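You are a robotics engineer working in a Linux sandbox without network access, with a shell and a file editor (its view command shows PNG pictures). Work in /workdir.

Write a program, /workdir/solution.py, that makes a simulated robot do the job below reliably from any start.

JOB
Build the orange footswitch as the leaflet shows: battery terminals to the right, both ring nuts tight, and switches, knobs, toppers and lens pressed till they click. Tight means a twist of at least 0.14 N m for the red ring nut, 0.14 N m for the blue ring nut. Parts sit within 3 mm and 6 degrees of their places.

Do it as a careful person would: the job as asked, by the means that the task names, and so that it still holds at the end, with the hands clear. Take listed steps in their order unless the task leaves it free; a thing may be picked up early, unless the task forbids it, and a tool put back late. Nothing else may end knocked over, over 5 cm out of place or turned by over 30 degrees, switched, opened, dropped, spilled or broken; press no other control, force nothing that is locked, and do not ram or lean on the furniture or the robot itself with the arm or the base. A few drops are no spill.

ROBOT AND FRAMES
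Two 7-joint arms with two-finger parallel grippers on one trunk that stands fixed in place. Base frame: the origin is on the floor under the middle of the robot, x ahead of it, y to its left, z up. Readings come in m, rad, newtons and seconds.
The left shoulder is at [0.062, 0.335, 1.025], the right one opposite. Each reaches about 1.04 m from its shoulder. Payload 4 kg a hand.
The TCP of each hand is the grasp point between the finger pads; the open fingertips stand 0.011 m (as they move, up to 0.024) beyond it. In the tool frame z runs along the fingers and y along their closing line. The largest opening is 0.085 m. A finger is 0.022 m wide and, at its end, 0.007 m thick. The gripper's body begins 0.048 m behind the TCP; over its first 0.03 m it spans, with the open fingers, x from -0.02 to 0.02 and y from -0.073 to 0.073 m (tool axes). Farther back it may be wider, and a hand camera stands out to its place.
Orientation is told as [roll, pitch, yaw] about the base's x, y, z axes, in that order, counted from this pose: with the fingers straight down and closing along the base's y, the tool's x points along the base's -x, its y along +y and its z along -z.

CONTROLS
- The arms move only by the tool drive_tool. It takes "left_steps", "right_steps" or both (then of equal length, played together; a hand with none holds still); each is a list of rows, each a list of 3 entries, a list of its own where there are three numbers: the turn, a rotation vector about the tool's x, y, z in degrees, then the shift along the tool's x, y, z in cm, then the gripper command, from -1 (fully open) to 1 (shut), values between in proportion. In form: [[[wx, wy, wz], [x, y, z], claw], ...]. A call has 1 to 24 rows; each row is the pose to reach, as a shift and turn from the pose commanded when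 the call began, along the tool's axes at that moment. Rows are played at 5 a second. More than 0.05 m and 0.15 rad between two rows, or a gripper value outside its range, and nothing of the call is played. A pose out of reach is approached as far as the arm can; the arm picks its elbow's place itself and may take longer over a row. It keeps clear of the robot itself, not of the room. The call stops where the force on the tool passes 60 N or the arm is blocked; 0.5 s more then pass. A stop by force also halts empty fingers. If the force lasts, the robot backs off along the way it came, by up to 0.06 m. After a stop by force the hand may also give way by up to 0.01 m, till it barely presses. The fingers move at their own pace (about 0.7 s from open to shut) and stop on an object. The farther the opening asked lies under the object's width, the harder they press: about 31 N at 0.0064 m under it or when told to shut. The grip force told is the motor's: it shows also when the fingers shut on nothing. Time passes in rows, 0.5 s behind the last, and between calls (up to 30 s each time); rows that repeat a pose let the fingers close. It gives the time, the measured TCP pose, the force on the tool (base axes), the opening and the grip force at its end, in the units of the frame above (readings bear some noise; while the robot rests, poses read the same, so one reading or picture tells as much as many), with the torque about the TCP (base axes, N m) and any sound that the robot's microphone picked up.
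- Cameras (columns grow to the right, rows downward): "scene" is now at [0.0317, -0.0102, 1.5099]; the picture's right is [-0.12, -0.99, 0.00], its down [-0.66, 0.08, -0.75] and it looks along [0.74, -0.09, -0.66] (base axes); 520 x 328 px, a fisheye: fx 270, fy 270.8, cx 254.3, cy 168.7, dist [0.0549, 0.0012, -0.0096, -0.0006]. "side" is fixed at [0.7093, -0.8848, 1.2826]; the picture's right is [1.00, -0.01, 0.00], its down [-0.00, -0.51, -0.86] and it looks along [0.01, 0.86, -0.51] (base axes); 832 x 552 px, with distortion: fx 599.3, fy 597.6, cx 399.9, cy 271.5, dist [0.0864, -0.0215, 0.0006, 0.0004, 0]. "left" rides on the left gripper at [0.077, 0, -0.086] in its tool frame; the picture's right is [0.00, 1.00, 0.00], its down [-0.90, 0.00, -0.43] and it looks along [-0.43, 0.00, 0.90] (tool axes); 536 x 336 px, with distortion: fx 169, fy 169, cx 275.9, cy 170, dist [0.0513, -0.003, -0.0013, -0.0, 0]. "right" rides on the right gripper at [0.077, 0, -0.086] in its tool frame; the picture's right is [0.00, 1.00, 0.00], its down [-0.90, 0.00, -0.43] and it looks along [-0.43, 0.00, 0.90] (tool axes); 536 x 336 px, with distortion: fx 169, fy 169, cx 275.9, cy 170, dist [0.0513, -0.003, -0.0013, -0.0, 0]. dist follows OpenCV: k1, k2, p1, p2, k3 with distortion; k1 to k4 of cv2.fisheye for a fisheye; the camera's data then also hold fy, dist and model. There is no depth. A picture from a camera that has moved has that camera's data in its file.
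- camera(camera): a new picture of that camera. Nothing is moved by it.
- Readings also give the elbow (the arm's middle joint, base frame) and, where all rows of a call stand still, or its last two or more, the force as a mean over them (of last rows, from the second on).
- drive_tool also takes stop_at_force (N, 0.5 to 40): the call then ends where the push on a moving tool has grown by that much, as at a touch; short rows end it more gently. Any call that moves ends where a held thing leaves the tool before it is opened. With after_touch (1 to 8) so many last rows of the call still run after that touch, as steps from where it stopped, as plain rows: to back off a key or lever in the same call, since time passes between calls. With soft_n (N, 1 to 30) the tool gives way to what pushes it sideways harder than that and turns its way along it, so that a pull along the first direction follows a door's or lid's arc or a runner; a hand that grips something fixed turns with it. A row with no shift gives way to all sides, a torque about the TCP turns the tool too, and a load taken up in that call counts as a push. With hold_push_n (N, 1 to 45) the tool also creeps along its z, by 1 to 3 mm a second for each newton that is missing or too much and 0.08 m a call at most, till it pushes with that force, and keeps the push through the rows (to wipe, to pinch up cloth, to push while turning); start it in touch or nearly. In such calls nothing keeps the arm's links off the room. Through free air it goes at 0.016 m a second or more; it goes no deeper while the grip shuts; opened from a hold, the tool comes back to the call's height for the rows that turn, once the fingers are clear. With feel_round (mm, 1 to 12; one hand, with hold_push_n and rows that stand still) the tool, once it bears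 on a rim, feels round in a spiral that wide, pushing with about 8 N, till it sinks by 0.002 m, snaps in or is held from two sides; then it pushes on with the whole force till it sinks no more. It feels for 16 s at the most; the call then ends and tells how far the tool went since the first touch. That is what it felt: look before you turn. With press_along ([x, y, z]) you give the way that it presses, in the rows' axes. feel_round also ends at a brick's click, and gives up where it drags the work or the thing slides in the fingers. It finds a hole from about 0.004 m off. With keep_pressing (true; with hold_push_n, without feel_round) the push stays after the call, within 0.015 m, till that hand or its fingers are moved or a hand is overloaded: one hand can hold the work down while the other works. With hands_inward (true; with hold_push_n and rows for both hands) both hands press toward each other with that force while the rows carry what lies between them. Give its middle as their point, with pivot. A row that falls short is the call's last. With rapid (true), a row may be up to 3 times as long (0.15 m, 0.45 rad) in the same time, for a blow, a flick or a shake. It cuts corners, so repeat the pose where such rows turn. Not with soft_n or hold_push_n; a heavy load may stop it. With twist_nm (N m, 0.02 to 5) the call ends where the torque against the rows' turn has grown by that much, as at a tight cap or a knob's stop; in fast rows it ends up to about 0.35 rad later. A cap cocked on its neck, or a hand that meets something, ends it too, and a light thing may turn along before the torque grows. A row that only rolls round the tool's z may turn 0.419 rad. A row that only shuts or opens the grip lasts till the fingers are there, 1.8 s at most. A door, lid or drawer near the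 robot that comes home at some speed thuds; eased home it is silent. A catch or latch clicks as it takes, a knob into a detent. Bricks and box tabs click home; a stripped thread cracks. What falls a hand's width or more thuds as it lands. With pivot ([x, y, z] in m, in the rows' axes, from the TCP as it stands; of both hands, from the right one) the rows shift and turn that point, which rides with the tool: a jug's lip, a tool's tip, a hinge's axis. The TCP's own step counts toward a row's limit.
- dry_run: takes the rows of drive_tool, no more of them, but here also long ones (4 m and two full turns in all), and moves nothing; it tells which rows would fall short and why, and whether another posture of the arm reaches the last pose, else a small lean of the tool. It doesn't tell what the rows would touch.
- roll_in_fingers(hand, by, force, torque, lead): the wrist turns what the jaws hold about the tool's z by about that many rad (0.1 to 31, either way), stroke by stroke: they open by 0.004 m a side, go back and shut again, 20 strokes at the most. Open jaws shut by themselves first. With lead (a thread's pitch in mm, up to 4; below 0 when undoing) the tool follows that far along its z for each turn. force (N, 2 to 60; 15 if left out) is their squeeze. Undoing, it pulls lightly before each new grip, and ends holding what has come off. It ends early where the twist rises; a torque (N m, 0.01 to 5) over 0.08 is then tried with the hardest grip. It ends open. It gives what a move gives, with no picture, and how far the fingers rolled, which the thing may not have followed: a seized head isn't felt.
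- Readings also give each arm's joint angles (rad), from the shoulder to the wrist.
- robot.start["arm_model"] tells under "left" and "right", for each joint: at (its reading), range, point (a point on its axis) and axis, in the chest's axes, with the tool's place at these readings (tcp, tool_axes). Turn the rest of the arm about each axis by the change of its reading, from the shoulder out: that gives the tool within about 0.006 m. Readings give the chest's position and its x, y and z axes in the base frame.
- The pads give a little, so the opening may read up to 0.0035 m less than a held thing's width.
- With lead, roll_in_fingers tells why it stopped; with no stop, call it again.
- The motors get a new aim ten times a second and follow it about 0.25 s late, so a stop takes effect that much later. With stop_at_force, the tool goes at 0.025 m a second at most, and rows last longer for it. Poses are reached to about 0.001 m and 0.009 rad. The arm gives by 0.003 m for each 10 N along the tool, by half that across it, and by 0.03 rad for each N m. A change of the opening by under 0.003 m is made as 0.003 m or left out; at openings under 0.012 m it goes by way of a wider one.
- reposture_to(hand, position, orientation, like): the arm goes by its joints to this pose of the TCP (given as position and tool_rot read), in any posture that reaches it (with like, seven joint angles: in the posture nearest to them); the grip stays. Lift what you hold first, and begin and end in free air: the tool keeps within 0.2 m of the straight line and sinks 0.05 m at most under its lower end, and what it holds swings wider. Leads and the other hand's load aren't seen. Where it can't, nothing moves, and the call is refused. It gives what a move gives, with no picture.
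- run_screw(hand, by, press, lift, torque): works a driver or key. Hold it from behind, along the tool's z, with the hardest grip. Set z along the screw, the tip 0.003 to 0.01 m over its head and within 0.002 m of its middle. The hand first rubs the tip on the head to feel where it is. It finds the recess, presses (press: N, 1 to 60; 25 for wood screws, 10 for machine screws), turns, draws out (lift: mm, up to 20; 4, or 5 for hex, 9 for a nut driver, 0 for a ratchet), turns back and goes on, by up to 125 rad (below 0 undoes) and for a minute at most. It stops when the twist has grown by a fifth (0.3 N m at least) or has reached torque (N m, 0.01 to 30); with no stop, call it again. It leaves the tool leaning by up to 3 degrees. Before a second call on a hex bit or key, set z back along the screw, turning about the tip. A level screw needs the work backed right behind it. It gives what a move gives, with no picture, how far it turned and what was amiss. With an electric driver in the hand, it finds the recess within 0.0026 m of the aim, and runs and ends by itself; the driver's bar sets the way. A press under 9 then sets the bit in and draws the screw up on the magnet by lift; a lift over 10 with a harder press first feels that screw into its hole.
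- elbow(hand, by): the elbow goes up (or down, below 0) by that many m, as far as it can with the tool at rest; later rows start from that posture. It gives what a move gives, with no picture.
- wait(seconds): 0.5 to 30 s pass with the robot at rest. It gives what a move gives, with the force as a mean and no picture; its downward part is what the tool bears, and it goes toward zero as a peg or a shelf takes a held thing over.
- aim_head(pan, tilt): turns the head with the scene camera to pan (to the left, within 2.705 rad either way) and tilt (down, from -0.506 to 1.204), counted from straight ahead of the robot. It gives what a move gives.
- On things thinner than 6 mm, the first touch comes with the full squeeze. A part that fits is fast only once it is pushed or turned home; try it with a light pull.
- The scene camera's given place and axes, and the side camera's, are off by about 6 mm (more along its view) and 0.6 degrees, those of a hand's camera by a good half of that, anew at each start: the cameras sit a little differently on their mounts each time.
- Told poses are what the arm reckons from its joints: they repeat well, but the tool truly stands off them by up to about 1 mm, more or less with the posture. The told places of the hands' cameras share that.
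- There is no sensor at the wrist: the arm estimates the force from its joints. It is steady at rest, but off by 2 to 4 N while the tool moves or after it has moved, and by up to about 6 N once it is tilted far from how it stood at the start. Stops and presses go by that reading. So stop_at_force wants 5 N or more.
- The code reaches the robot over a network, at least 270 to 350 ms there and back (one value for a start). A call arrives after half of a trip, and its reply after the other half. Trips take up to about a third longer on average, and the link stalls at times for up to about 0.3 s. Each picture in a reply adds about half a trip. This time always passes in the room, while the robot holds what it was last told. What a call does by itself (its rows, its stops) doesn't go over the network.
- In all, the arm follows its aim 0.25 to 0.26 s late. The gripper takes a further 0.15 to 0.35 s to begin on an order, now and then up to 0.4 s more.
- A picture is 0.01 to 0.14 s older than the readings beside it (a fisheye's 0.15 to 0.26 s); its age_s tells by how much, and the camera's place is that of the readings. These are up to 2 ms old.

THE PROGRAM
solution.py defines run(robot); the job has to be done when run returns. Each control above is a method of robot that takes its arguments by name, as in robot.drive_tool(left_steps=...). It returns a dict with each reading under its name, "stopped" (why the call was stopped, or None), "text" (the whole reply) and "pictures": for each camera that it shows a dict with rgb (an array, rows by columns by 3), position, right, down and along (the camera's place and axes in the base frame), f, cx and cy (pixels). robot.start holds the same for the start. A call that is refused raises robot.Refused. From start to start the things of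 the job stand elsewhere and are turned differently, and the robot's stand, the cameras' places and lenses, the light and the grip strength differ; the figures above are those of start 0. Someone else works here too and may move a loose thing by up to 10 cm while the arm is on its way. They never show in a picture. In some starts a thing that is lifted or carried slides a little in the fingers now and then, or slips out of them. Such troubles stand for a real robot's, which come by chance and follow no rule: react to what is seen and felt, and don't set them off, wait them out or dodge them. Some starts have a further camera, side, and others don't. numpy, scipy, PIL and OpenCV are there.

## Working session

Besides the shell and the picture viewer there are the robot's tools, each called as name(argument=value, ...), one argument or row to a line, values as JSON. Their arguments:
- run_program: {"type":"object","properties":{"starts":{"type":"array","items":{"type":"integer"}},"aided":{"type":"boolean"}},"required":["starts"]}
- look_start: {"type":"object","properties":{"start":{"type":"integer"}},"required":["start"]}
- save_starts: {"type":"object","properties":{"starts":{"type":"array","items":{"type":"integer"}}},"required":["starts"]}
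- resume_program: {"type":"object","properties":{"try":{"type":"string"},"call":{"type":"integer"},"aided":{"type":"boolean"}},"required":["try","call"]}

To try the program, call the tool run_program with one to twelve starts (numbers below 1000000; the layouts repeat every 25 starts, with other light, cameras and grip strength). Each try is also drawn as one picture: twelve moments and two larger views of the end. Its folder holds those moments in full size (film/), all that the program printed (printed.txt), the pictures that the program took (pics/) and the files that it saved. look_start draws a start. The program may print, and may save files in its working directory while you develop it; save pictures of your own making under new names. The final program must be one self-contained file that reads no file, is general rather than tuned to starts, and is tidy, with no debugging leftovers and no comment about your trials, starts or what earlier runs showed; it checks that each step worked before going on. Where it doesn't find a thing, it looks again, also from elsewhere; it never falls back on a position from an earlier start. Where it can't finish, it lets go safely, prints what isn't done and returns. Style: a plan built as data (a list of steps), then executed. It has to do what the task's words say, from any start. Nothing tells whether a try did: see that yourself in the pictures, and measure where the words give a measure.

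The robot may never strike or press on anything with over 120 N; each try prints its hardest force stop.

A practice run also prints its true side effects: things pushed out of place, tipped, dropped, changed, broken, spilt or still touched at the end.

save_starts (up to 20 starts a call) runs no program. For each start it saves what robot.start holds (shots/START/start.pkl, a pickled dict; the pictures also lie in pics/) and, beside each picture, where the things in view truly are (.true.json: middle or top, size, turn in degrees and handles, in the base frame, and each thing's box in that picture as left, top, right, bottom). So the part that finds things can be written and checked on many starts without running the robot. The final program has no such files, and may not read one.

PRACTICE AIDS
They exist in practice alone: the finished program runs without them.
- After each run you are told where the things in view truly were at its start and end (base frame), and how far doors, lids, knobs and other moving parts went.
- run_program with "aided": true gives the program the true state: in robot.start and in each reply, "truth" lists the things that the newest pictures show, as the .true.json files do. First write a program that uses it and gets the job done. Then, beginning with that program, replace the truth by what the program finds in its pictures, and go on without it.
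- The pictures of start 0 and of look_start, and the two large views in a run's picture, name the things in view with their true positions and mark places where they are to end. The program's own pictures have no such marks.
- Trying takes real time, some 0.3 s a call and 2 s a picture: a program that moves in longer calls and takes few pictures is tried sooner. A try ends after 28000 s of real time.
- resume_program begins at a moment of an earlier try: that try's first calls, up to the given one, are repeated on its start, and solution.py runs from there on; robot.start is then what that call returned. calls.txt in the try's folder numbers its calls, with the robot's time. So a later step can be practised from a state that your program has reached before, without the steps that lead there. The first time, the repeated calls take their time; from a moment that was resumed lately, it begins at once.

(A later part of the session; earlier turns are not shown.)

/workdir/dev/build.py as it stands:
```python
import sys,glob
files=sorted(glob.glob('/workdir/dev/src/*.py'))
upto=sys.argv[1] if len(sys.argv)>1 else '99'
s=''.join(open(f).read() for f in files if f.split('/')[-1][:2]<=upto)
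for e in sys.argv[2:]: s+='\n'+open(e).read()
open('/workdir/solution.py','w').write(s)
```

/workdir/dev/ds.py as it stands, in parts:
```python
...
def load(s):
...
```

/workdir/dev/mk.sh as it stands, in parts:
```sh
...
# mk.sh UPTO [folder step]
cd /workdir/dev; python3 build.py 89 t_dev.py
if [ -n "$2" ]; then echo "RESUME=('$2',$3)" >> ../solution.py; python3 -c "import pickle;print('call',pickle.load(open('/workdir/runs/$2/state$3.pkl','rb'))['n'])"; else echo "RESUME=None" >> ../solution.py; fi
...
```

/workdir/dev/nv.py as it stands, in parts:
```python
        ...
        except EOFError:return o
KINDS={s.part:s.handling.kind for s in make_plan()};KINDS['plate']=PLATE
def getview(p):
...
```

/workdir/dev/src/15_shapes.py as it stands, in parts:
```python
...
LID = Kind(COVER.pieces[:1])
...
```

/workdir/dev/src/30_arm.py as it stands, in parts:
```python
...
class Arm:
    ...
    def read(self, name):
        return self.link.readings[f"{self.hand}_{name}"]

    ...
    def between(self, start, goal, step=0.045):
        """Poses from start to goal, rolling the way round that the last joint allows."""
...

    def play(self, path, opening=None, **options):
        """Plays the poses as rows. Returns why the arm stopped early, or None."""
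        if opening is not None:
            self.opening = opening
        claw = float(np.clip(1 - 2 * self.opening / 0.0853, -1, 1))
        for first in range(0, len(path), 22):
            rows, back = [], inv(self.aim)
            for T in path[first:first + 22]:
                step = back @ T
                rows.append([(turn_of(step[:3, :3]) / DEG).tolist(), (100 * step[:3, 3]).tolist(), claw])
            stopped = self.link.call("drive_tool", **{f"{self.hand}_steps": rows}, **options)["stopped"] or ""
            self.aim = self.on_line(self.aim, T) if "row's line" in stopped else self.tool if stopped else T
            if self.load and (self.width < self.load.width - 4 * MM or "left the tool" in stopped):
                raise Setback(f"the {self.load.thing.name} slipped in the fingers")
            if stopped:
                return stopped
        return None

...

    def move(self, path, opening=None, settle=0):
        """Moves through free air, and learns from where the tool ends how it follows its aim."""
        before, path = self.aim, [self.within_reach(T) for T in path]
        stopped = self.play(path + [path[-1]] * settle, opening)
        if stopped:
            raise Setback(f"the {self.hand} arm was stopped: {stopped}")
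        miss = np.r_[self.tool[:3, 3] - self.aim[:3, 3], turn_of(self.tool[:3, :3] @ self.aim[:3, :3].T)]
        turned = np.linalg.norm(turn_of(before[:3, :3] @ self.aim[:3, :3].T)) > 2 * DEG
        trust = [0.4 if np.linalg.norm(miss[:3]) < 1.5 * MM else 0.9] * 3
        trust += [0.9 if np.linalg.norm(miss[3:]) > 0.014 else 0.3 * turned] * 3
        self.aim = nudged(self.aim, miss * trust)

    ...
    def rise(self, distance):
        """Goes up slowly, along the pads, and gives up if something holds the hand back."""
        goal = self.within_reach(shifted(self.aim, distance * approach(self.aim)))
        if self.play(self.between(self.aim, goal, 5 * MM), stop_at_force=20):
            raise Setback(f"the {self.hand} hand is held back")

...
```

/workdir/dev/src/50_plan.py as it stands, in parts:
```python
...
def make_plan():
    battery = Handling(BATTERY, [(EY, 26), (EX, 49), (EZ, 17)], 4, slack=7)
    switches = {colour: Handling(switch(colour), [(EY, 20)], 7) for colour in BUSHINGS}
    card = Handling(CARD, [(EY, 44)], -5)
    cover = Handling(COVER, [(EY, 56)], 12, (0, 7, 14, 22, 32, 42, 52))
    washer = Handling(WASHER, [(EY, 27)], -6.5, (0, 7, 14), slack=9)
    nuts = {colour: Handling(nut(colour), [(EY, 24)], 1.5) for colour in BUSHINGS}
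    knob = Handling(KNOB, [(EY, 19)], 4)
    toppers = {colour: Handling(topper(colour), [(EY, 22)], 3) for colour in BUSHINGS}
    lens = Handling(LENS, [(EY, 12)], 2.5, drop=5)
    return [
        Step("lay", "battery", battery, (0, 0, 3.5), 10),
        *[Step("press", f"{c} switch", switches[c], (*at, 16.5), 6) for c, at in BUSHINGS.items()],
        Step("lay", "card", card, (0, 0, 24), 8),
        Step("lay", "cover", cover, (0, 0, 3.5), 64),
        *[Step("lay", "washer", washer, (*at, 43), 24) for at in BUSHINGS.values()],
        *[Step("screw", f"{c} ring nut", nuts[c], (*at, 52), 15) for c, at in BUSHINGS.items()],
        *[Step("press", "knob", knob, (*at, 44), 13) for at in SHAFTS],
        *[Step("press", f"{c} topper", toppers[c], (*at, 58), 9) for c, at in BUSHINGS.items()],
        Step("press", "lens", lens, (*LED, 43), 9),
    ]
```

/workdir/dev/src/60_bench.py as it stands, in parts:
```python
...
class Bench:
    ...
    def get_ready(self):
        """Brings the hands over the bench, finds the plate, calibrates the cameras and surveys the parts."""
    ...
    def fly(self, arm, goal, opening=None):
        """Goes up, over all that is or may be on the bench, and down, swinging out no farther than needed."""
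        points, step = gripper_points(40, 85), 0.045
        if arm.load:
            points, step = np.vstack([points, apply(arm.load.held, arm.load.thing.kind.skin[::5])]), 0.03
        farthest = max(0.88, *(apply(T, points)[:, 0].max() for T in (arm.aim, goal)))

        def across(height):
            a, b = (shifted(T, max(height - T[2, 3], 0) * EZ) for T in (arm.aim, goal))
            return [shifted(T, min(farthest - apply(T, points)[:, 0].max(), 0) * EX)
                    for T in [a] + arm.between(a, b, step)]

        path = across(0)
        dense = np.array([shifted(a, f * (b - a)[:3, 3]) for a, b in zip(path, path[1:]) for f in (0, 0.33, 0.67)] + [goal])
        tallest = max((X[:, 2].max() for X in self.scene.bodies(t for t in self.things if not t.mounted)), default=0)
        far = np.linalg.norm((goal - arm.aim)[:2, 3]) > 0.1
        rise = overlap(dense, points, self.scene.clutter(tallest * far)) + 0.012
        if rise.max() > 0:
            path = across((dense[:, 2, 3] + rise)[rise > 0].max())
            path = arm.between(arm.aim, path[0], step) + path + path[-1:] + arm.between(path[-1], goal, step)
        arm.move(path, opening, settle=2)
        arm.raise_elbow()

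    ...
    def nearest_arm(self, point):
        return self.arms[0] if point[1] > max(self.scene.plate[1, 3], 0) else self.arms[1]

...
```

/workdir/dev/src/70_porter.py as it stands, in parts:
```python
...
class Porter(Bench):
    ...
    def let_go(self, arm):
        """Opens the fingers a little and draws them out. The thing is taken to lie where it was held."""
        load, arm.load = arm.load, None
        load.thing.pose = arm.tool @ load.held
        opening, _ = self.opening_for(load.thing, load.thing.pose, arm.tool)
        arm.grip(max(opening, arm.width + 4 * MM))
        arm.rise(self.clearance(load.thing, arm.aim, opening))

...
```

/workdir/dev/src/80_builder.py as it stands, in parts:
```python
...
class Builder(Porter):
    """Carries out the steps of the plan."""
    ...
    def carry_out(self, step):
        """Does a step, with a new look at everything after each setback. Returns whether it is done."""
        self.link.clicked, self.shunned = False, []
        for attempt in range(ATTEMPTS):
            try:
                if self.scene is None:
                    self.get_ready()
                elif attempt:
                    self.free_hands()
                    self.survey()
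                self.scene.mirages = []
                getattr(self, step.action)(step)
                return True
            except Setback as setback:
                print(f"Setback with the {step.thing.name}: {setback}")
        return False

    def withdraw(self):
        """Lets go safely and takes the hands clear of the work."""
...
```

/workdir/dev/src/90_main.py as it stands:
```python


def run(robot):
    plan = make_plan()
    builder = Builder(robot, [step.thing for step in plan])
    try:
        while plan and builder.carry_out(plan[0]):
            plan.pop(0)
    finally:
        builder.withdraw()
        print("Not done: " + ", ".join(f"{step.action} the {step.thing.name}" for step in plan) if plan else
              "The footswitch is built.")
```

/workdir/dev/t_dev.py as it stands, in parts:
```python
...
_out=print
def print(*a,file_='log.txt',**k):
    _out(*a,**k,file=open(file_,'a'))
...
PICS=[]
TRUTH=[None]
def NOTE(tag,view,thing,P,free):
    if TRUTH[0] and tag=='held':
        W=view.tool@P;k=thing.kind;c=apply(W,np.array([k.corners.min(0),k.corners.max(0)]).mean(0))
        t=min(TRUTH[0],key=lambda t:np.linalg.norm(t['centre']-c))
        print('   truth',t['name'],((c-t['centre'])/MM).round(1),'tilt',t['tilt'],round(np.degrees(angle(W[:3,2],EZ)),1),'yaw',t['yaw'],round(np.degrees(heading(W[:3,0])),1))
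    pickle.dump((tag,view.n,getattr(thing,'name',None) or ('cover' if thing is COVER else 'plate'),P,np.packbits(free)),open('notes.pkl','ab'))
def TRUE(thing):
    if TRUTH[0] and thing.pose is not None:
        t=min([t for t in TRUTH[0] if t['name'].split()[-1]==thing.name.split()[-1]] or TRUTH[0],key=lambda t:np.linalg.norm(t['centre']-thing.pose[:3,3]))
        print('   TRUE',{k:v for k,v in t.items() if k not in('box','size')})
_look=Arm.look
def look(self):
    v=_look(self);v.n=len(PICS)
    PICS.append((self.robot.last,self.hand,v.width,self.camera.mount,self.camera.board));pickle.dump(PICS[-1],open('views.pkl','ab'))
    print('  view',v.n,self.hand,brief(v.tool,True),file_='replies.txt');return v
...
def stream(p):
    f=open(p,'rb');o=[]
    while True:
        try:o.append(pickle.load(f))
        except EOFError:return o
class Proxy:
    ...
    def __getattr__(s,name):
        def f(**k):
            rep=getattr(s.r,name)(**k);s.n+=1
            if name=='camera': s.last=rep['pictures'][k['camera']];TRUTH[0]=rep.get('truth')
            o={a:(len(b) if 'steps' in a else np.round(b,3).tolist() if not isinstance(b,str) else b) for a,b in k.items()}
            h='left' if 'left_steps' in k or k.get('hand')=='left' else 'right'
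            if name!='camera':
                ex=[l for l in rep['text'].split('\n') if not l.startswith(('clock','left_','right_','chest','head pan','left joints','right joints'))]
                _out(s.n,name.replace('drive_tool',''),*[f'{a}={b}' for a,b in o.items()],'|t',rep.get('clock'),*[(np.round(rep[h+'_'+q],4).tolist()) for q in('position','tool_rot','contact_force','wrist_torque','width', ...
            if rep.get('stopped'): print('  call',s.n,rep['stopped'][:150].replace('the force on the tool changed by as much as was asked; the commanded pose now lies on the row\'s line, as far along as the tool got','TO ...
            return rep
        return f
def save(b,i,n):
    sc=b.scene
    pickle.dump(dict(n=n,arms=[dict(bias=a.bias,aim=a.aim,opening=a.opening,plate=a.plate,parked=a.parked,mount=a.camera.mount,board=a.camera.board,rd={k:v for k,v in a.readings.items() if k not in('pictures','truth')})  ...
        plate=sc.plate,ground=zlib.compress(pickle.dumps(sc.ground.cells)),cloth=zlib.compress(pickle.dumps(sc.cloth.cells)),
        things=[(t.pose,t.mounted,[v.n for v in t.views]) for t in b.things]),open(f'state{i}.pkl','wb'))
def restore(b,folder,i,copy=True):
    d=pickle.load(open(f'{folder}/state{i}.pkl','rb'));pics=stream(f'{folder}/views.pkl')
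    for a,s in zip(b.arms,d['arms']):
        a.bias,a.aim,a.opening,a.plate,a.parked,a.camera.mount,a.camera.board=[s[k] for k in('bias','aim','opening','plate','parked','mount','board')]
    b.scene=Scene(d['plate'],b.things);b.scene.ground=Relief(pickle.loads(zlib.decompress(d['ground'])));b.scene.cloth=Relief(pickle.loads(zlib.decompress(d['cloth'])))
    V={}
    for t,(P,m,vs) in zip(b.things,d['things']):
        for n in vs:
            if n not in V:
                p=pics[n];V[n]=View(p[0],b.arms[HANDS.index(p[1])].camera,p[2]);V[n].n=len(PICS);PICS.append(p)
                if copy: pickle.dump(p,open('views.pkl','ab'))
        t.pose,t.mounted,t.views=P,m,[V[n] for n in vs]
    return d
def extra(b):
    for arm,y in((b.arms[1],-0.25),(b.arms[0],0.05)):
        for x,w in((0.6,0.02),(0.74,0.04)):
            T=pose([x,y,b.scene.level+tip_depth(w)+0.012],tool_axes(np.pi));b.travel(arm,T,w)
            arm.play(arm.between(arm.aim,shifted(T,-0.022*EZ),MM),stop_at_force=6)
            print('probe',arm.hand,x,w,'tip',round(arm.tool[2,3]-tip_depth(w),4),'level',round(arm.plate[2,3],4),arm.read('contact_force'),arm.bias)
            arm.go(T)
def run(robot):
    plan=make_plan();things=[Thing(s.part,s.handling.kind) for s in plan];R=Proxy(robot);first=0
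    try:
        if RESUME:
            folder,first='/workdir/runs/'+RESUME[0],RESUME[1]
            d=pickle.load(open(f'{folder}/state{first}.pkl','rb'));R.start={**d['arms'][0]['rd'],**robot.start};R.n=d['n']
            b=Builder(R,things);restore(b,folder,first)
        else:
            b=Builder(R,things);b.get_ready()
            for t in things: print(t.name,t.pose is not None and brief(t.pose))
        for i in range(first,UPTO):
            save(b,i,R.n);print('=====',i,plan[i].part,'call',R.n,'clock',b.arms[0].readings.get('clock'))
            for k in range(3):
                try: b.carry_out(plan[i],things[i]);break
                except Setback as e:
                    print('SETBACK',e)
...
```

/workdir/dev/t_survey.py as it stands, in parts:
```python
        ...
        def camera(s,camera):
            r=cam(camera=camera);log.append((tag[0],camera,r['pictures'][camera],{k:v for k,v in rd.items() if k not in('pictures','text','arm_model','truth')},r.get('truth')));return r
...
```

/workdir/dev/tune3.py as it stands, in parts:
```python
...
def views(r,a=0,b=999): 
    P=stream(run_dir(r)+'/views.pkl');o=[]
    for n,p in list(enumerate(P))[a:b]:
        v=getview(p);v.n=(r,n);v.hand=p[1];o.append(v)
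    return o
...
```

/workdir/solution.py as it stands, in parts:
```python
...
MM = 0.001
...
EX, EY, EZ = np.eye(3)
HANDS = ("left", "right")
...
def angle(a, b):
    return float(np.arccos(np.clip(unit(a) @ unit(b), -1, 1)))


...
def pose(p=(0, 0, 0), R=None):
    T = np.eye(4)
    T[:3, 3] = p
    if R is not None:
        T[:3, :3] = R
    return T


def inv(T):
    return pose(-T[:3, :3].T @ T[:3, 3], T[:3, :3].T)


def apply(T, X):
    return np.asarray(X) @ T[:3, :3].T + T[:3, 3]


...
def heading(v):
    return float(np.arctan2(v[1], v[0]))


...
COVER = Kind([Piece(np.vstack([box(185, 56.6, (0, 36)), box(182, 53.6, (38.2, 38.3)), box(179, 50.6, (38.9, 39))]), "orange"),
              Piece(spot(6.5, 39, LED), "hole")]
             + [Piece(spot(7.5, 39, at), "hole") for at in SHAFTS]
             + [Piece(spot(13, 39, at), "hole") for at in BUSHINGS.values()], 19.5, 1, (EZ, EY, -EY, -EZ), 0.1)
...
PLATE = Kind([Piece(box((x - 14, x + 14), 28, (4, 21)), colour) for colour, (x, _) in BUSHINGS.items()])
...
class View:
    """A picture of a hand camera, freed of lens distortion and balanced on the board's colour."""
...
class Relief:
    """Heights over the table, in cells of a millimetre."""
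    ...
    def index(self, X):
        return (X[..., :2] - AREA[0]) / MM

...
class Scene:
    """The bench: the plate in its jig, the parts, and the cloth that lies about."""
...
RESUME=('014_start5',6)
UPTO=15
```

```bash
cd /workdir/dev; python3 - <<'E'
def sub(p,*pairs):
    s=open(p).read()
    for a,b in zip(pairs[::2],pairs[1::2]):
        assert s.count(a)==1,(p,a,s.count(a)); s=s.replace(a,b)
    open(p,'w').write(s)
sub('src/30_arm.py',
'''    def play(self, path, opening=None, **options):
        """Plays the poses as rows. Returns why the arm stopped early, or None."""
        if opening is not None:
            self.opening = opening
        claw = float(np.clip(1 - 2 * self.opening / 0.0853, -1, 1))
        for first in range(0, len(path), 22):
            rows, back = [], inv(self.aim)
            for T in path[first:first + 22]:
                step = back @ T
''','''    def play(self, path, opening=None, late=0, **options):
        """Plays the poses as rows, with a new opening `late` rows on. Returns why the arm stopped early, or None."""
        for first in range(0, len(path), 22):
            rows, back = [], inv(self.aim)
            for n, T in enumerate(path[first:first + 22], first):
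                if opening is not None and n >= late:
                    self.opening = opening
                step, claw = back @ T, float(np.clip(1 - 2 * self.opening / 0.0853, -1, 1))
''',
'''    def move(self, path, opening=None, settle=0):''','''    def move(self, path, opening=None, settle=0, late=0):''',
'''self.play(path + [path[-1]] * settle, opening)''','''self.play(path + [path[-1]] * settle, opening, late)''')
sub('src/60_bench.py',
'''        if rise.max() > 0:
            path = across((dense[:, 2, 3] + rise)[rise > 0].max())
            path = arm.between(arm.aim, path[0], step) + path + path[-1:] + arm.between(path[-1], goal, step)
        arm.move(path, opening, settle=2)
''','''        ascent = []
        if rise.max() > 0:
            path = across((dense[:, 2, 3] + rise)[rise > 0].max())
            ascent = arm.between(arm.aim, path[0], step)
            path += path[-1:] + arm.between(path[-1], goal, step)
        arm.move(ascent + path, opening, settle=2, late=len(ascent))
''',
'''point[1] > max(self.scene.plate[1, 3], 0)''','''point[1] > 0''')
sub('src/70_porter.py',
'''            if arm.load:
                load, arm.load = arm.load, None
                load.thing.trace''','''            if arm.load and self.link.clicked:
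                self.let_go(arm)
            elif arm.load:
                load, arm.load = arm.load, None
                load.thing.trace''')
sub('src/50_plan.py','[(EY, 56)]','[(EY, 57)]')
sub('src/80_builder.py',
'''            except Setback as setback:
                print(f"Setback with the {step.thing.name}: {setback}")
''','''            except Exception as setback:
                print(f"Setback with the {step.thing.name}: {setback}")
                isinstance(setback, Setback) or print(traceback.format_exc())  #DBG
''',
'''            except Setback as setback:
                print(f"Setback while''','''            except Exception as setback:
                print(f"Setback while''')
open('src/90_main.py','w').write('''

def run(robot):
    plan = make_plan()
    builder = Builder(robot, [step.thing for step in plan])
    while plan and builder.carry_out(plan[0]):
        plan.pop(0)
    builder.withdraw()
    if plan:
        print("Not done:", ", ".join(f"{step.action} the {step.thing.name}" for step in plan))
    else:
        print("The footswitch is built.")
''')
s=open('t_dev.py').read()
a=s.index('def save(b')
s=s[:a]+'''def save(b,i,n):
    sc=b.scene
    if sc is None: return
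    pickle.dump(dict(n=n,rd={k:v for k,v in b.link.readings.items() if k not in('pictures','truth')},arms=[dict(bias=a.bias,aim=a.aim,opening=a.opening,plate=a.plate,parked=a.parked,mount=a.camera.mount,board=a.camera.board) for a in b.arms],
        plate=sc.plate,ground=zlib.compress(pickle.dumps(sc.ground.cells),1),cloth=zlib.compress(pickle.dumps(sc.cloth.cells),1),
        things=[(t.pose,t.mounted,[v.n for v in t.views]) for t in b.things]),open(f'state{i}.pkl','wb'))
def restore(b,folder,i,copy=True):
    d=pickle.load(open(f'{folder}/state{i}.pkl','rb'));pics=stream(f'{folder}/views.pkl')
    for a,s in zip(b.arms,d['arms']):
        a.bias,a.aim,a.opening,a.plate,a.parked,a.camera.mount,a.camera.board=[s[k] for k in('bias','aim','opening','plate','parked','mount','board')]
    b.scene=Scene(d['plate'],b.things);b.scene.ground=Relief(pickle.loads(zlib.decompress(d['ground'])));b.scene.cloth=Relief(pickle.loads(zlib.decompress(d['cloth'])))
    V={}
    for t,(P,m,vs) in zip(b.things,d['things']):
        for n in vs:
            if n not in V:
                p=pics[n];V[n]=View(p[0],b.arms[HANDS.index(p[1])].camera,p[2]);V[n].n=len(PICS);PICS.append(1)
                if copy: pickle.dump(p,open('views.pkl','ab'))
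        t.pose,t.mounted,t.views=P,m,[V[n] for n in vs]
    return d
def extra(b,plan): pass
def run(robot):
    plan=make_plan();things=[s.thing for s in plan];R=Proxy(robot);first=0;t0=time.time()
    try:
        if RESUME:
            folder,first='/workdir/runs/'+RESUME[0],RESUME[1]
            d=pickle.load(open(f'{folder}/state{first}.pkl','rb'));R.start={**d['rd'],**robot.start};R.n=d['n']
            b=Builder(R,things);restore(b,folder,first)
        else:
            b=Builder(R,things)
            try: b.get_ready()
            except Setback as e: print('Setback',e)
        for i in range(first,UPTO):
            save(b,i,R.n);print('=====',i,things[i].name,'call',R.n,'clock',b.link.readings.get('clock'),'real',round(time.time()-t0),'cpu',round(time.process_time()))
            if not b.carry_out(plan[i]): _out('FAILED at',i,things[i].name);break
        else:
            save(b,UPTO,R.n);extra(b,plan);_out('done')
        b.withdraw();print('===== end call',R.n,'clock',b.link.readings.get('clock'),'real',round(time.time()-t0),'cpu',round(time.process_time()))
        _out(*[l[:90] for l in open('log.txt') if l.startswith('Setback')][:6],sep='')
    except Exception:
        print(traceback.format_exc());_out(traceback.format_exc()[-400:])
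'''
s=s.replace('''def TRUE(thing):
    if TRUTH[0] and thing.pose is not None:
        t=min([t for t in TRUTH[0] if t['name'].split()[-1]==thing.name.split()[-1]] or TRUTH[0],key=lambda t:np.linalg.norm(t['centre']-thing.pose[:3,3]))
        print('   TRUE',{k:v for k,v in t.items() if k not in('box','size')})''','''def TRUE(thing,P):
    if TRUTH[0] and P is not None:
        k=thing.kind;c=apply(P,np.array([k.corners.min(0),k.corners.max(0)]).mean(0))
        t=min([t for t in TRUTH[0] if t['name'].split()[-1]==thing.name.split()[-1]] or TRUTH[0],key=lambda t:np.linalg.norm(t['centre']-c))
        print('   TRUE',t['name'],((c-t['centre'])/MM).round(1),'tilt',t['tilt'],round(np.degrees(angle(P[:3,2],EZ)),1),'yaw',t['yaw'],round(np.degrees(heading(P[:3,0])),1),t.get('foot_top_z'))''')
s=s.replace('''    PICS.append((self.robot.last,self.hand,v.width,self.camera.mount,self.camera.board));pickle.dump(PICS[-1],open('views.pkl','ab'))''','''    PICS.append(1);pickle.dump((self.link.robot.last,self.hand,v.width,self.camera.mount,self.camera.board),open('views.pkl','ab'))''')
s=s.replace("'cover' if thing is COVER else 'plate'","'lid' if thing is LID else 'plate'")
s=s.replace("if rep.get('stopped'): print(","if rep.get('stopped') and 'as much as was asked' not in rep['stopped'] or 'heard' in rep['text']: print('  call',s.n,(rep['stopped'] or '')[:110],re.findall('heard:.*',rep['text']))\n            if 0: print(")
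open('t_dev.py','w').write(s)
open('build.py','w').write('''import sys,glob
files=sorted(glob.glob('/workdir/dev/src/*.py'))
upto=sys.argv[1] if len(sys.argv)>1 else '99'
s=''.join(open(f).read() for f in files if f.split('/')[-1][:2]<=upto)
if len(sys.argv)<=2: s=''.join(l for l in s.splitlines(True) if not l.rstrip().endswith('#DBG'))
for e in sys.argv[2:]: s+='\\n'+open(e).read()
open('/workdir/solution.py','w').write(s)
''')
sub('nv.py',"KINDS={s.part:s.handling.kind for s in make_plan()};KINDS['plate']=PLATE","KINDS={s.thing.name:s.thing.kind for s in make_plan()};KINDS['plate']=PLATE;KINDS['lid']=LID")
E
python3 build.py; python3 -m pyflakes ../solution.py; wc ../solution.py; ./mk.sh 15; python3 det1.py 2>&1 | tail -40
```

```text
 1735 10573 85079 ../solution.py
--- 0 15.5 s
   yellow lens: e[1.6 1.9 0.5] tilt 0/0 dyaw 0.0
   blue stomp switch: e[-0.7 -3.   1.5] tilt 90/90 dyaw 0.0
   nylon washer: e[ 2.5  1.8 -0. ] tilt 0/0 dyaw 0.0
--- 3 12.9 s
--- 5 13.8 s
   red switch topper: e[-0.2 -2.1 -2.2] tilt 7/0 dyaw 0.0
--- 11 11.1 s
   orange cover: e[ 1.9  0.5 -3.1] tilt 10/13 dyaw -0.7
--- 14 14.3 s
   blue stomp switch: e[-1.9 -1.1 -1.8] tilt 96/90 dyaw 0.0
--- 19 14.6 s
   red stomp switch: e[-2.8 -0.2  0. ] tilt 90/90 dyaw 0.0
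   blue stomp switch: e[ 0.2 -0.7 -1. ] tilt 97/90 dyaw 0.0
   nylon washer: e[ 2.4  2.3 -0.2] tilt 0/0 dyaw 0.0
--- 20 13.8 s
   red stomp switch: e[-0.  -0.9 -1.2] tilt 90/82 dyaw 0.0
   blue stomp switch: e[-2.5 -0.2  0.9] tilt 90/90 dyaw 0.0
--- 22 10.2 s
   yellow lens: e[-0.3 -2.1 -1. ] tilt 90/117 dyaw 0.0
   blue stomp switch: e[-0.6 -0.8 -2.7] tilt 82/78 dyaw 0.0
   nylon washer: MISSING
   nylon washer: MISSING
   fluted knob: e[-179.2   81.4  -11.8] tilt 90/0 dyaw 0.0
   fluted knob: e[ 24.7 672.7   0.2] tilt 90/0 dyaw 0.0
   fluted knob: e[ 62.6 639.3 -11.8] tilt 90/0 dyaw 0.0
--- 24 13.4 s
   nylon washer: e[2.4 0.8 0.2] tilt 0/0 dyaw 0.0
python3.13: No module named pyflakes
```

run_program(
  starts=[102,120,111],
  aided=true,
)

```text
start 102: the program ran to its end; ended at 1399 s after 521 calls; force stops 0; side effects: none; picture: runs/016_start102/film.png
truly, at the start (base frame, m): green battery middle [0.786, 0.255, 0.765], turned -90.0 degrees; nylon washer middle [0.786, -0.29, 0.766], turned -90.0 degrees; nylon washer middle [0.786, -0.37, 0.766], turned -90.0 degrees; circuit card middle [0.681, 0.11, 0.781], turned -90.0 degrees; orange cover middle [0.889, -0.094, 0.764], turned 85.0 degrees; red stomp switch middle [0.76, 0.332, 0.755], turned 73.0 degrees; red ring nut middle [0.678, -0.242, 0.761], turned -148.0 degrees; red switch topper middle [0.648, -0.317, 0.763], turned -33.0 degrees; blue stomp switch middle [0.579, 0.278, 0.767], turned -151.0 degrees; blue ring nut middle [0.698, -0.4, 0.761], turned 82.0 degrees; blue switch topper middle [0.627, -0.401, 0.763], turned 16.0 degrees; fluted knob middle [0.82, -0.465, 0.766], turned -131.0 degrees; fluted knob middle [0.775, -0.443, 0.766], turned 179.0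 degrees; fluted knob middle [0.652, -0.474, 0.766], turned 72.0 degrees; yellow lens middle [0.549, -0.467, 0.763], turned 118.0 degrees; footswitch plate middle [0.696, -0.1, 0.772], turned -90.0 degrees
truly, at the end (base frame, m): green battery middle [0.697, -0.101, 0.769], turned -90.0 degrees; nylon washer middle [0.697, -0.169, 0.801], turned -71.0 degrees; nylon washer middle [0.696, -0.033, 0.801], turned -74.0 degrees; circuit card middle [0.697, -0.101, 0.797], turned -90.0 degrees; orange cover middle [0.697, -0.101, 0.78], turned -89.0 degrees; red stomp switch middle [0.696, -0.033, 0.798], turned -179.0 degrees; red ring nut middle [0.696, -0.033, 0.807], turned -113.0 degrees; red switch topper middle [0.696, -0.033, 0.821], turned -17.0 degrees; blue stomp switch middle [0.697, -0.169, 0.798], turned 90.0 degrees; blue ring nut middle [0.697, -0.169, 0.807], turned 100.0 degrees; blue switch topper middle [0.697, -0.169, 0.821], turned 45.0 degrees; fluted knob middle [0.705, -0.129, 0.81], turned -87.0 degrees; fluted knob middle [0.705, -0.101, 0.81], turned 164.0 degrees; fluted knob middle [0.705, -0.073, 0.81], turned 76.0 degrees; yellow lens middle [0.682, -0.101, 0.807], turned -131.0 degrees; teal t-shirt middle [0.683, 0.441, 0.788], its own corners (two of the hem, then the upper outer ends) [[0.692, 0.347, 0.748], [0.665, 0.452, 0.747], [0.813, 0.361, 0.757], [0.624, 0.373, 0.746]], the middle of its top edge [0.716, 0.552, 0.75], 12% lying open
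done

start 120: the program ran to its end; ended at 1712 s after 651 calls; force stops 0; side effects: none; picture: runs/016_start120/film.png
truly, at the start (base frame, m): green battery middle [0.845, 0.303, 0.758], turned 89.0 degrees; nylon washer middle [0.786, -0.24, 0.766], turned -90.0 degrees; nylon washer middle [0.786, -0.32, 0.766], turned -90.0 degrees; circuit card middle [0.681, 0.16, 0.781], turned -90.0 degrees; orange cover middle [0.837, 0.012, 0.775], turned 116.0 degrees; red stomp switch middle [0.793, 0.361, 0.759], turned 147.0 degrees; red ring nut middle [0.721, -0.24, 0.761], turned -90.0 degrees; red switch topper middle [0.507, -0.246, 0.751], turned -28.0 degrees; blue stomp switch middle [0.641, 0.348, 0.767], turned 108.0 degrees; blue ring nut middle [0.73, -0.291, 0.761], turned -139.0 degrees; blue switch topper middle [0.691, -0.373, 0.763], turned 92.0 degrees; fluted knob middle [0.79, -0.396, 0.766], turned 148.0 degrees; fluted knob middle [0.707, -0.421, 0.766], turned 72.0 degrees; fluted knob middle [0.62, -0.389, 0.766], turned -54.0 degrees; yellow lens middle [0.531, -0.34, 0.751], turned -102.0 degrees; footswitch plate middle [0.696, -0.05, 0.772], turned -90.0 degrees
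truly, at the end (base frame, m): green battery middle [0.696, -0.049, 0.769], turned -90.0 degrees; nylon washer middle [0.697, -0.117, 0.801], turned -64.0 degrees; nylon washer middle [0.697, 0.019, 0.801], turned -49.0 degrees; circuit card middle [0.697, -0.049, 0.797], turned -90.0 degrees; orange cover middle [0.696, -0.049, 0.78], turned -90.0 degrees; red stomp switch middle [0.697, 0.018, 0.798], turned 90.0 degrees; red ring nut middle [0.697, 0.018, 0.807], turned -83.0 degrees; red switch topper middle [0.697, 0.018, 0.821], turned 92.0 degrees; blue stomp switch middle [0.696, -0.118, 0.798], turned 180.0 degrees; blue ring nut middle [0.696, -0.118, 0.807], turned -114.0 degrees; blue switch topper middle [0.696, -0.118, 0.821], turned 108.0 degrees; fluted knob middle [0.705, -0.021, 0.81], turned 176.0 degrees; fluted knob middle [0.705, -0.077, 0.81], turned 105.0 degrees; fluted knob middle [0.705, -0.049, 0.81], turned -81.0 degrees; yellow lens middle [0.682, -0.049, 0.807], turned -88.0 degrees; teal t-shirt middle [0.684, 0.491, 0.789], its own corners (two of the hem, then the upper outer ends) [[0.692, 0.398, 0.748], [0.665, 0.502, 0.747], [0.813, 0.411, 0.757], [0.624, 0.422, 0.746]], the middle of its top edge [0.716, 0.602, 0.75], 12% lying open
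done

start 111: the program ran to its end; ended at 1449 s after 525 calls; force stops 0; side effects: none; picture: runs/016_start111/film.png
truly, at the start (base frame, m): green battery middle [0.786, 0.355, 0.765], turned -90.0 degrees; nylon washer middle [0.786, -0.19, 0.766], turned -90.0 degrees; nylon washer middle [0.786, -0.27, 0.766], turned -90.0 degrees; circuit card middle [0.681, 0.21, 0.781], turned -90.0 degrees; orange cover middle [0.888, -0.02, 0.771], turned -66.0 degrees; red stomp switch middle [0.721, 0.36, 0.782], turned -90.0 degrees; red ring nut middle [0.699, -0.229, 0.761], turned 23.0 degrees; red switch topper middle [0.51, -0.221, 0.751], turned 20.0 degrees; blue stomp switch middle [0.593, 0.227, 0.767], turned -118.0 degrees; blue ring nut middle [0.703, -0.283, 0.761], turned 142.0 degrees; blue switch topper middle [0.579, -0.291, 0.763], turned 173.0 degrees; fluted knob middle [0.773, -0.31, 0.766], turned -170.0 degrees; fluted knob middle [0.713, -0.361, 0.766], turned -67.0 degrees; fluted knob middle [0.644, -0.328, 0.766], turned -109.0 degrees; yellow lens middle [0.6, -0.368, 0.763], turned 106.0 degrees; folded teal t-shirt middle [0.707, -0.583, 0.774], turned -89.0 degrees
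truly, at the end (base frame, m): green battery middle [0.697, -0.001, 0.769], turned -90.0 degrees; nylon washer middle [0.697, -0.068, 0.801], turned -65.0 degrees; nylon washer middle [0.697, 0.068, 0.801], turned -59.0 degrees; circuit card middle [0.698, -0.001, 0.797], turned -90.0 degrees; orange cover middle [0.697, 0.0, 0.78], turned -90.0 degrees; red stomp switch middle [0.697, 0.067, 0.798], turned -90.0 degrees; red ring nut middle [0.697, 0.067, 0.807], turned -20.0 degrees; red switch topper middle [0.697, 0.067, 0.821], turned 147.0 degrees; blue stomp switch middle [0.697, -0.069, 0.798], turned 0.0 degrees; blue ring nut middle [0.697, -0.069, 0.807], turned 155.0 degrees; blue switch topper middle [0.697, -0.069, 0.821], turned -165.0 degrees; fluted knob middle [0.706, -0.029, 0.81], turned -98.0 degrees; fluted knob middle [0.706, 0.027, 0.81], turned 19.0 degrees; fluted knob middle [0.706, -0.001, 0.81], turned -97.0 degrees; yellow lens middle [0.683, -0.001, 0.807], turned 144.0 degrees; teal t-shirt middle [0.684, 0.541, 0.789], its own corners (two of the hem, then the upper outer ends) [[0.692, 0.448, 0.748], [0.665, 0.552, 0.747], [0.813, 0.461, 0.757], [0.624, 0.472, 0.746]], the middle of its top edge [0.716, 0.652, 0.75], 12% lying open
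done
```

```bash
ls /workdir/runs | tail -4; grep -h "=====" /workdir/runs/016*/log.txt | tail -50
```

```text
015_start5
016_start102
016_start111
016_start120
===== 0 battery call 40 clock 75.5 real 74 cpu 15
===== 1 red switch call 58 clock 128.9 real 113 cpu 16
===== 2 blue switch call 113 clock 253.8 real 276 cpu 18
===== 3 card call 160 clock 354.5 real 356 cpu 20
===== 4 cover call 190 clock 419.3 real 405 cpu 21
===== 5 washer call 247 clock 541.0 real 501 cpu 24
===== 6 washer call 267 clock 580.4 real 532 cpu 25
===== 7 red ring nut call 285 clock 614.7 real 560 cpu 25
===== 8 blue ring nut call 340 clock 870.9 real 862 cpu 27
===== 9 knob call 389 clock 1123.0 real 1171 cpu 28
===== 10 knob call 410 clock 1166.8 real 1215 cpu 28
===== 11 knob call 430 clock 1209.8 real 1260 cpu 29
===== 12 red topper call 453 clock 1258.0 real 1306 cpu 30
===== 13 blue topper call 470 clock 1299.6 real 1359 cpu 31
===== 14 lens call 492 clock 1341.6 real 1405 cpu 31
===== end call 521 clock 1399.2 real 1476 cpu 32
===== 0 battery call 40 clock 76.3 real 75 cpu 15
===== 1 red switch call 75 clock 175.7 real 147 cpu 16
===== 2 blue switch call 97 clock 221.4 real 197 cpu 17
===== 3 card call 140 clock 316.4 real 282 cpu 18
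===== 4 cover call 165 clock 369.2 real 323 cpu 20
===== 5 washer call 214 clock 483.3 real 416 cpu 23
===== 6 washer call 235 clock 529.4 real 451 cpu 23
===== 7 red ring nut call 253 clock 562.6 real 480 cpu 24
===== 8 blue ring nut call 304 clock 819.4 real 755 cpu 25
===== 9 knob call 355 clock 1071.3 real 1068 cpu 26
===== 10 knob call 372 clock 1114.9 real 1115 cpu 27
===== 11 knob call 396 clock 1162.1 real 1167 cpu 27
===== 12 red topper call 413 clock 1204.9 real 1216 cpu 28
===== 13 blue topper call 475 clock 1341.1 real 1349 cpu 33
===== 14 lens call 502 clock 1399.2 real 1422 cpu 34
===== end call 525 clock 1448.4 real 1487 cpu 35
===== 0 battery call 38 clock 71.8 real 73 cpu 18
===== 1 red switch call 138 clock 309.8 real 267 cpu 26
===== 2 blue switch call 186 clock 410.6 real 354 cpu 28
===== 3 card call 241 clock 544.3 real 482 cpu 31
===== 4 cover call 273 clock 609.0 real 527 cpu 32
===== 5 washer call 336 clock 767.8 real 643 cpu 36
===== 6 washer call 354 clock 805.6 real 673 cpu 36
===== 7 red ring nut call 372 clock 838.6 real 704 cpu 37
===== 8 blue ring nut call 423 clock 1095.7 real 998 cpu 38
===== 9 knob call 474 clock 1347.9 real 1290 cpu 39
===== 10 knob call 496 clock 1391.2 real 1340 cpu 40
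===== 11 knob call 525 clock 1448.6 real 1401 cpu 40
===== 12 red topper call 546 clock 1493.3 real 1453 cpu 41
===== 13 blue topper call 607 clock 1623.5 real 1606 cpu 46
===== 14 lens call 628 clock 1666.0 real 1663 cpu 47
===== end call 651 clock 1711.8 real 1723 cpu 48
```

```bash
cd /workdir/runs; cut -c1-150 016_start120/log.txt | grep -v "^above" | sed -n '18,175p'
```

```text
===== 0 battery call 38 clock 71.8 real 73 cpu 18
examine battery 2 0.8 (0.8450,0.3033,0.7583) up [ 0. -1.  0.] yaw 89
   TRUE green battery [0.3 0.4 0.3] tilt 90 90.0 yaw 89.0 89.3 [0.745, 0.771]
plan cost 0.6 40.1
move left (0.842,0.303,0.771) 179/14/0 (0.770,0.153,0.783) 90/14/0 False
hover 0.75 (0.8450,0.3034,0.7583) up [ 0. -1.  0.] yaw 89 [0. 0. 0.]
in hand 0.71 0.7 [-0.1 -0.   0.3] [-0.1 -0.9  0.1] 48.4
   truth green battery [ 0.4 -0.   0.9] tilt 90 89.1 yaw 0.0 -0.1
examine battery 2 0.75 (0.7715,0.1500,0.7703) up [0. 1. 0.] yaw 0
   TRUE green battery [0.6 0.2 0.3] tilt 90 90.0 yaw 1.0 0.1 [0.757, 0.783]
examine battery 3 0.69 (0.7700,0.1501,0.7703) up [0. 1. 0.] yaw 1
   TRUE green battery [-0.9  0.4  0.3] tilt 90 90.0 yaw 1.0 0.7 [0.757, 0.783]
plan cost 0.6 37.5
move left (0.768,0.150,0.785) 181/7/0 (0.770,0.152,0.785) 113/7/0 False
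hover 0.85 (0.7697,0.1501,0.7703) up [0. 1. 0.] yaw 1 [-0.3  0.   0. ]
in hand 0.84 0.86 [ 0.4 -0.2  1.4] [-0. -1. -0.] 16.9
   truth green battery [-0.1 -0.1 -2.1] tilt 90 89.9 yaw -67.0 -66.9
examine battery 2 0.76 (0.7709,0.1497,0.7703) up [0. 1. 0.] yaw -67
   TRUE green battery [ 0.2 -0.3  0.3] tilt 90 90.0 yaw -67.0 -66.7 [0.757, 0.783]
examine battery 3 0.75 (0.7707,0.1497,0.7703) up [0. 1. 0.] yaw -66
   TRUE green battery [ 0.  -0.2  0.3] tilt 90 90.0 yaw -67.0 -66.3 [0.757, 0.783]
plan cost 2.5 24.3
move left (0.759,0.145,0.782) 24/-30/0 (0.610,-0.055,0.779) 203/60/0 False
hover 0.67 (0.7704,0.1496,0.7703) up [0. 1. 0.] yaw -67 [-0.3 -0.1  0. ]
in hand 0.65 0.73 [ 0.7 -0.1  1.5] [ 0.1  1.2 -0.1] 48.4
   truth green battery [-0.2 -0.1  0.1] tilt 0 1.1 yaw 113.0 112.8
examine battery 2 0.78 (0.6210,-0.0509,0.7658) up [-0.  0.  1.] yaw 113
   TRUE green battery [-0.1  0.2  0.5] tilt 0 0.0 yaw 113.0 112.6 [0.757, 0.774]
examine battery 3 0.78 (0.6210,-0.0510,0.7658) up [-0.  0.  1.] yaw 113
   TRUE green battery [-0.   0.1  0.5] tilt 0 0.0 yaw 113.0 112.7 [0.757, 0.774]
plan cost 0.5 6.3
move right (0.621,-0.051,0.785) 113/0/0 (0.696,-0.050,0.789) 270/0/0 True
hover 0.77 (0.6215,-0.0508,0.7658) up [-0.  0.  1.] yaw 113 [0.5 0.1 0. ]
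in hand 0.63 0.66 [-0.1 -0.   1.5] [-0.   1.1  0. ] 26.5
   truth green battery [ 0.4 -0.7 -0.2] tilt 0 1.0 yaw -90.0 -90.1
plate [0.2 0.2] -0.04 0.98
touch [ 0.3 -0.  -0. ] allowed 4.0 [1.9 1.9 2.5] False
plate [-0.2 -0.2] 0.0 0.94
mounted 0.53 0.57 [ 0.4 -3.1 -3.7] [ 2.7  0.  -0.1]
   TRUE green battery [ 0.1 -0.4  0.4] tilt 0 0.0 yaw -90.0 -89.9 [0.761, 0.778]
===== 1 red switch call 138 clock 309.8 real 267 cpu 26
examine red switch 2 0.97 (0.7817,0.3683,0.7576) up [ 1.   -0.03  0.07] yaw 170
   TRUE red stomp switch [ 1.3 -0.4 -0.3] tilt 82 85.7 yaw 147.0 170.0 [0.745, 0.772]
examine red switch 3 0.97 (0.7815,0.3685,0.7576) up [ 1.   -0.01  0.04] yaw 161
   TRUE red stomp switch [ 0.8 -0.5 -0.9] tilt 82 87.9 yaw 147.0 160.6 [0.745, 0.772]
plan cost 15.6 30.4
move left (0.780,0.372,0.780) 327/-9/-6 (0.621,0.152,0.785) 248/-7/0 False
hover 0.94 (0.7816,0.3687,0.7576) up [ 1.   -0.01  0.04] yaw 159 [0.1 0.1 0. ]
in hand 0.85 0.88 [ 0.8  0.1 -0.6] [-0.   0.8  0. ] 21.3
   truth red stomp switch [ 0.3 -0.3 -0.4] tilt 85 91.0 yaw 93.0 -100.4
examine red switch 2 0.92 (0.6190,0.1469,0.7675) up [1. 0. 0.] yaw 68
   TRUE red stomp switch [-0.5 -1.7  0.5] tilt 90 90.0 yaw -113.0 67.8 [0.757, 0.778]
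plan cost 7.8 10.2
move left (0.610,0.125,0.777) 248/68/0 (0.696,0.027,0.807) 270/-22/0 True
hover 0.93 (0.6190,0.1469,0.7675) up [1. 0. 0.] yaw 68 [-0.  0.  0.]
in hand 0.89 0.92 [0.6 0.1 0.4] [ 0.   1.9 -0. ] 20.8
   truth red stomp switch [-0.2  0.6  1.8] tilt 1 1.9 yaw 90.0 90.1
plate [0.  0.1] -0.0 0.95
touch [-1.   0.1  2.9] allowed 4.0 [ 0.6  1.  -1. ] False
push 20 [-0.6  0.4  3. ] allowed 4.0 [0.6 2.2 1.5] False
  call 183  ['heard: snap']
push 35 [-0.5  0.4  1.6] allowed 4.0 [ 2.9  1.5 -0.4] True
===== 2 blue switch call 186 clock 410.6 real 354 cpu 28
examine blue switch 2 1.04 (0.6528,0.3462,0.7675) up [ 1. -0. -0.] yaw 165
   TRUE blue stomp switch [-2.8  0.6  0.5] tilt 90 90.0 yaw 108.0 165.3 [0.757, 0.778]
plan cost 0.8 30.8
move left (0.653,0.346,0.784) 170/0/0 (0.597,0.190,0.784) 248/0/0 False
hover 1.0 (0.6525,0.3462,0.7675) up [ 1. -0. -0.] yaw 164 [-0.3  0.1  0. ]
in hand 0.45 0.57 [1.1 0.  2.5] [-0.   0.4  0. ] 21.3
   truth blue stomp switch [-1.1 -1.8 -2.4] tilt 90 90.6 yaw -59.0 -102.0
examine blue switch 2 0.93 (0.5973,0.1911,0.7675) up [1. 0. 0.] yaw 68
   TRUE blue stomp switch [-0.3 -0.5  0.5] tilt 90 90.0 yaw -112.0 67.5 [0.757, 0.778]
plan cost 7.9 10.2
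move left (0.588,0.170,0.777) 248/68/0 (0.687,-0.118,0.807) 0/-22/0 True
hover 0.97 (0.5973,0.1911,0.7675) up [1. 0. 0.] yaw 67 [0. 0. 0.]
in hand 1.02 1.06 [ 0.2 -0.1 -0.9] [ 0.   2.6 -0. ] 21.3
   truth blue stomp switch [-0.2  0.1  1. ] tilt 1 2.7 yaw -180.0 -179.8
plate [ 0.2 -0.4] -0.06 0.97
touch [ 0.2 -0.7  3.9] allowed 4.0 [-0.8  0.1 -1.4] False
push 20 [ 0.3 -0.3  1.9] allowed 4.0 [-0.1 -0.2  2.3] False
  call 238  ['heard: snap']
push 35 [ 0.1 -0.4  0.5] allowed 4.0 [ 0.9 -0.3  2.3] True
===== 3 card call 241 clock 544.3 real 482 cpu 31
examine card 2 0.6 (0.6810,0.1598,0.7661) up [-0.  0.  1.] yaw -90
   TRUE circuit card [ 0.  -0.2  0.3] tilt 0 0.0 yaw -90.0 -90.3 [0.765, 0.797]
examine card 3 0.58 (0.6810,0.1598,0.7661) up [-0.  0.  1.] yaw -90
   TRUE circuit card [-0.  -0.2  0.3] tilt 0 0.0 yaw -90.0 -90.3 [0.765, 0.797]
plan cost 0.3 1.1
move left (0.681,0.162,0.783) 270/-7/0 (0.696,-0.048,0.799) 270/-7/0 True
hover 0.27 (0.6807,0.1598,0.7661) up [-0.  0.  1.] yaw -91 [-0.2 -0.1  0. ]
in hand 0.54 0.55 [0.2 0.1 1.2] [0.1 0.7 0. ] 43.9
   truth circuit card [-0.4 -0.9  0.2] tilt 0 0.8 yaw -90.0 -90.4
plate [ 0.1 -0.8] 0.02 0.88
touch [-0.1 -0.2 -0.2] allowed 4.0 [ 0.5  0.6 -0.3] False
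plate [0.4 0.7] 0.08 0.92
mounted 0.25 0.24 [-1.  -0.1 -0.8] [-0.3 -0.6  1. ]
   TRUE circuit card [ 0.4  0.5 -0.1] tilt 0 0.0 yaw -90.0 -90.0 [0.781, 0.813]
plate [-0.2  0.3] -0.3 0.68
mounted 0.5 0.5 [-0.6 -0.1 -0.6] [-0.1  0.5  0.6]
   TRUE circuit card [ 0.2  0.8 -0.1] tilt 0 0.0 yaw -90.0 -90.3 [0.781, 0.813]
===== 4 cover call 273 clock 609.0 real 527 cpu 32
examine cover 2 1.01 (0.8363,0.0123,0.7757) up [0.08 0.15 0.99] yaw 116
   TRUE orange cover [-0.7  0.3  0.7] tilt 9 9.6 yaw 116.0 116.0 [0.745, 0.805]
examine cover 3 1.01 (0.8361,0.0125,0.7756) up [0.08 0.15 0.99] yaw 116
   TRUE orange cover [-0.9  0.5  0.7] tilt 9 9.5 yaw 116.0 116.1 [0.745, 0.805]
plan cost 4.1 15.7
move left (0.832,0.023,0.791) 123/37/4 (0.598,-0.037,0.791) 90/42/0 False
hover 0.98 (0.8360,0.0115,0.7756) up [0.08 0.15 0.99] yaw 116 [-0.1 -1.   0. ]
in hand 0.95 0.97 [ 0.2 -0.  -1.1] [-0.3  2.2  0.2] 58.0
   truth orange cover [-0.1  0.5  1.6] tilt 3 2.4 yaw 90.0 89.8
examine cover 2 1.01 (0.5978,-0.0506,0.7768) up [-0.  0.  1.] yaw 90
   TRUE orange cover [-0.2  0.4  0.8] tilt 0 0.0 yaw 90.0 90.4 [0.757, 0.796]
plan cost 0.2 0.7
move right (0.598,-0.051,0.789) 270/0/0 (0.696,-0.050,0.792) 90/0/0 True
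hover 0.89 (0.5986,-0.0506,0.7768) up [-0.  0.  1.] yaw 91 [ 0.7 -0.   0. ]
in hand 0.96 0.97 [-0.1 -0.   0.1] [-0.  1. -0.] 58.0
   truth orange cover [-0.1  0.3  0.1] tilt 0 1.1 yaw -90.0 -90.0
plate [0. 0.] 0.0 0.0
touch [-0.  -0.2  0.6] allowed 4.0 [2.6 2.9 1.3] False
mounted 0.84 0.87 [-0.1  0.7  2.4] [-0.3  0.7 -0.3]
   TRUE orange cover [ 0.6 -0.5  0.7] tilt 0 0.0 yaw -91.0 -90.1 [0.761, 0.8]
===== 5 washer call 336 clock 767.8 real 643 cpu 36
examine washer 2 0.8 (0.7858,-0.3205,0.7663) up [-0.  0.  1.] yaw 1
   TRUE nylon washer [-0.2 -0.5  0.3] tilt 0 0.0 yaw -90.0 0.7 [0.765, 0.767]
plan cost 0.2 7.5
move right (0.784,-0.321,0.784) 196/7/0 (0.695,0.016,0.825) 255/7/0 True
hover 0.95 (0.7858,-0.3206,0.7663) up [-0.  0.  1.] yaw 1 [ 0. -0.  0.]
in hand 0.51 0.51 [ 0.  -0.1  0.4] [-0.   0.2  0. ] 25.5
   truth nylon washer [ 0.4 -1.  -0.2] tilt 1 0.2 yaw -31.0 59.7
plate [0.1 0.3] -0.18 0.95
touch [-0.3  0.2  5.6] allowed 9.2 [1.5 0.6 0.6] False
plate [ 0.4 -0.1] 0.05 0.92
mounted 0.72 0.76 [ 0.6 -0.7 -0.5] [ 1.3  2.  -0. ]
   TRUE nylon washer [ 0.4 -0.3  0.7] tilt 0 0.0 yaw -47.0 -90.3 [0.8, 0.802]
===== 6 washer call 354 clock 805.6 real 673 cpu 36
examine washer 2 0.95 (0.7863,-0.2408,0.7663) up [-0.  0.  1.] yaw 2
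   TRUE nylon washer [ 0.3 -0.8  0.3] tilt 0 0.0 yaw -90.0 1.5 [0.765, 0.767]
plan cost 0.2 7.5
move right (0.784,-0.241,0.784) 197/7/0 (0.695,-0.120,0.825) 225/7/0 True
hover 0.94 (0.7863,-0.2408,0.7663) up [-0.  0.  1.] yaw 4 [0. 0. 0.]
in hand 0.68 0.69 [-0.5 -0.  -0.3] [-0.   0.6  0. ] 25.5
   truth nylon washer [ 0.2 -0.5  0.5] tilt 0 0.3 yaw -62.0 30.0
plate [-0.5  0.4] 0.0 0.96
touch [0.3 0.5 6.5] allowed 10.0 [ 0.5 -1.3  1.4] False
plate [-0.6 -0.2] 0.02 0.88
mounted 0.84 0.93 [ 0.6 -0.8 -0.7] [ 2.1 -1.1  0. ]
   TRUE nylon washer [-0.3 -0.   0.7] tilt 0 0.0 yaw -65.0 -90.2 [0.8, 0.802]
===== 7 red ring nut call 372 clock 838.6 real 704 cpu 37
examine red ring nut 2 0.92 (0.7214,-0.2406,0.7613) up [-0.  0.  1.] yaw 2
   TRUE red ring nut [ 0.4 -0.6  0.3] tilt 0 0.0 yaw -90.0 1.9 [0.757, 0.765]
plan cost 0.1 1.0
move right (0.719,-0.239,0.784) 332/-7/0 (0.693,0.019,0.836) 345/-7/0 True
hover 0.94 (0.7214,-0.2406,0.7613) up [-0.  0.  1.] yaw 2 [-0. -0.  0.]
in hand 0.89 0.94 [ 0.6 -0.   1. ] [-0.  -1.7  0. ] 22.1
   truth red ring nut [0.8 0.2 0.3] tilt 1 1.6 yaw -82.0 15.1
plate [0.3 0.4] 0.01 0.86
touch [ 0.3  0.2 -1.2] allowed 4.0 [2.9 0.9 2.6] False
plate [0.6 0.2] 0.06 0.88
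```

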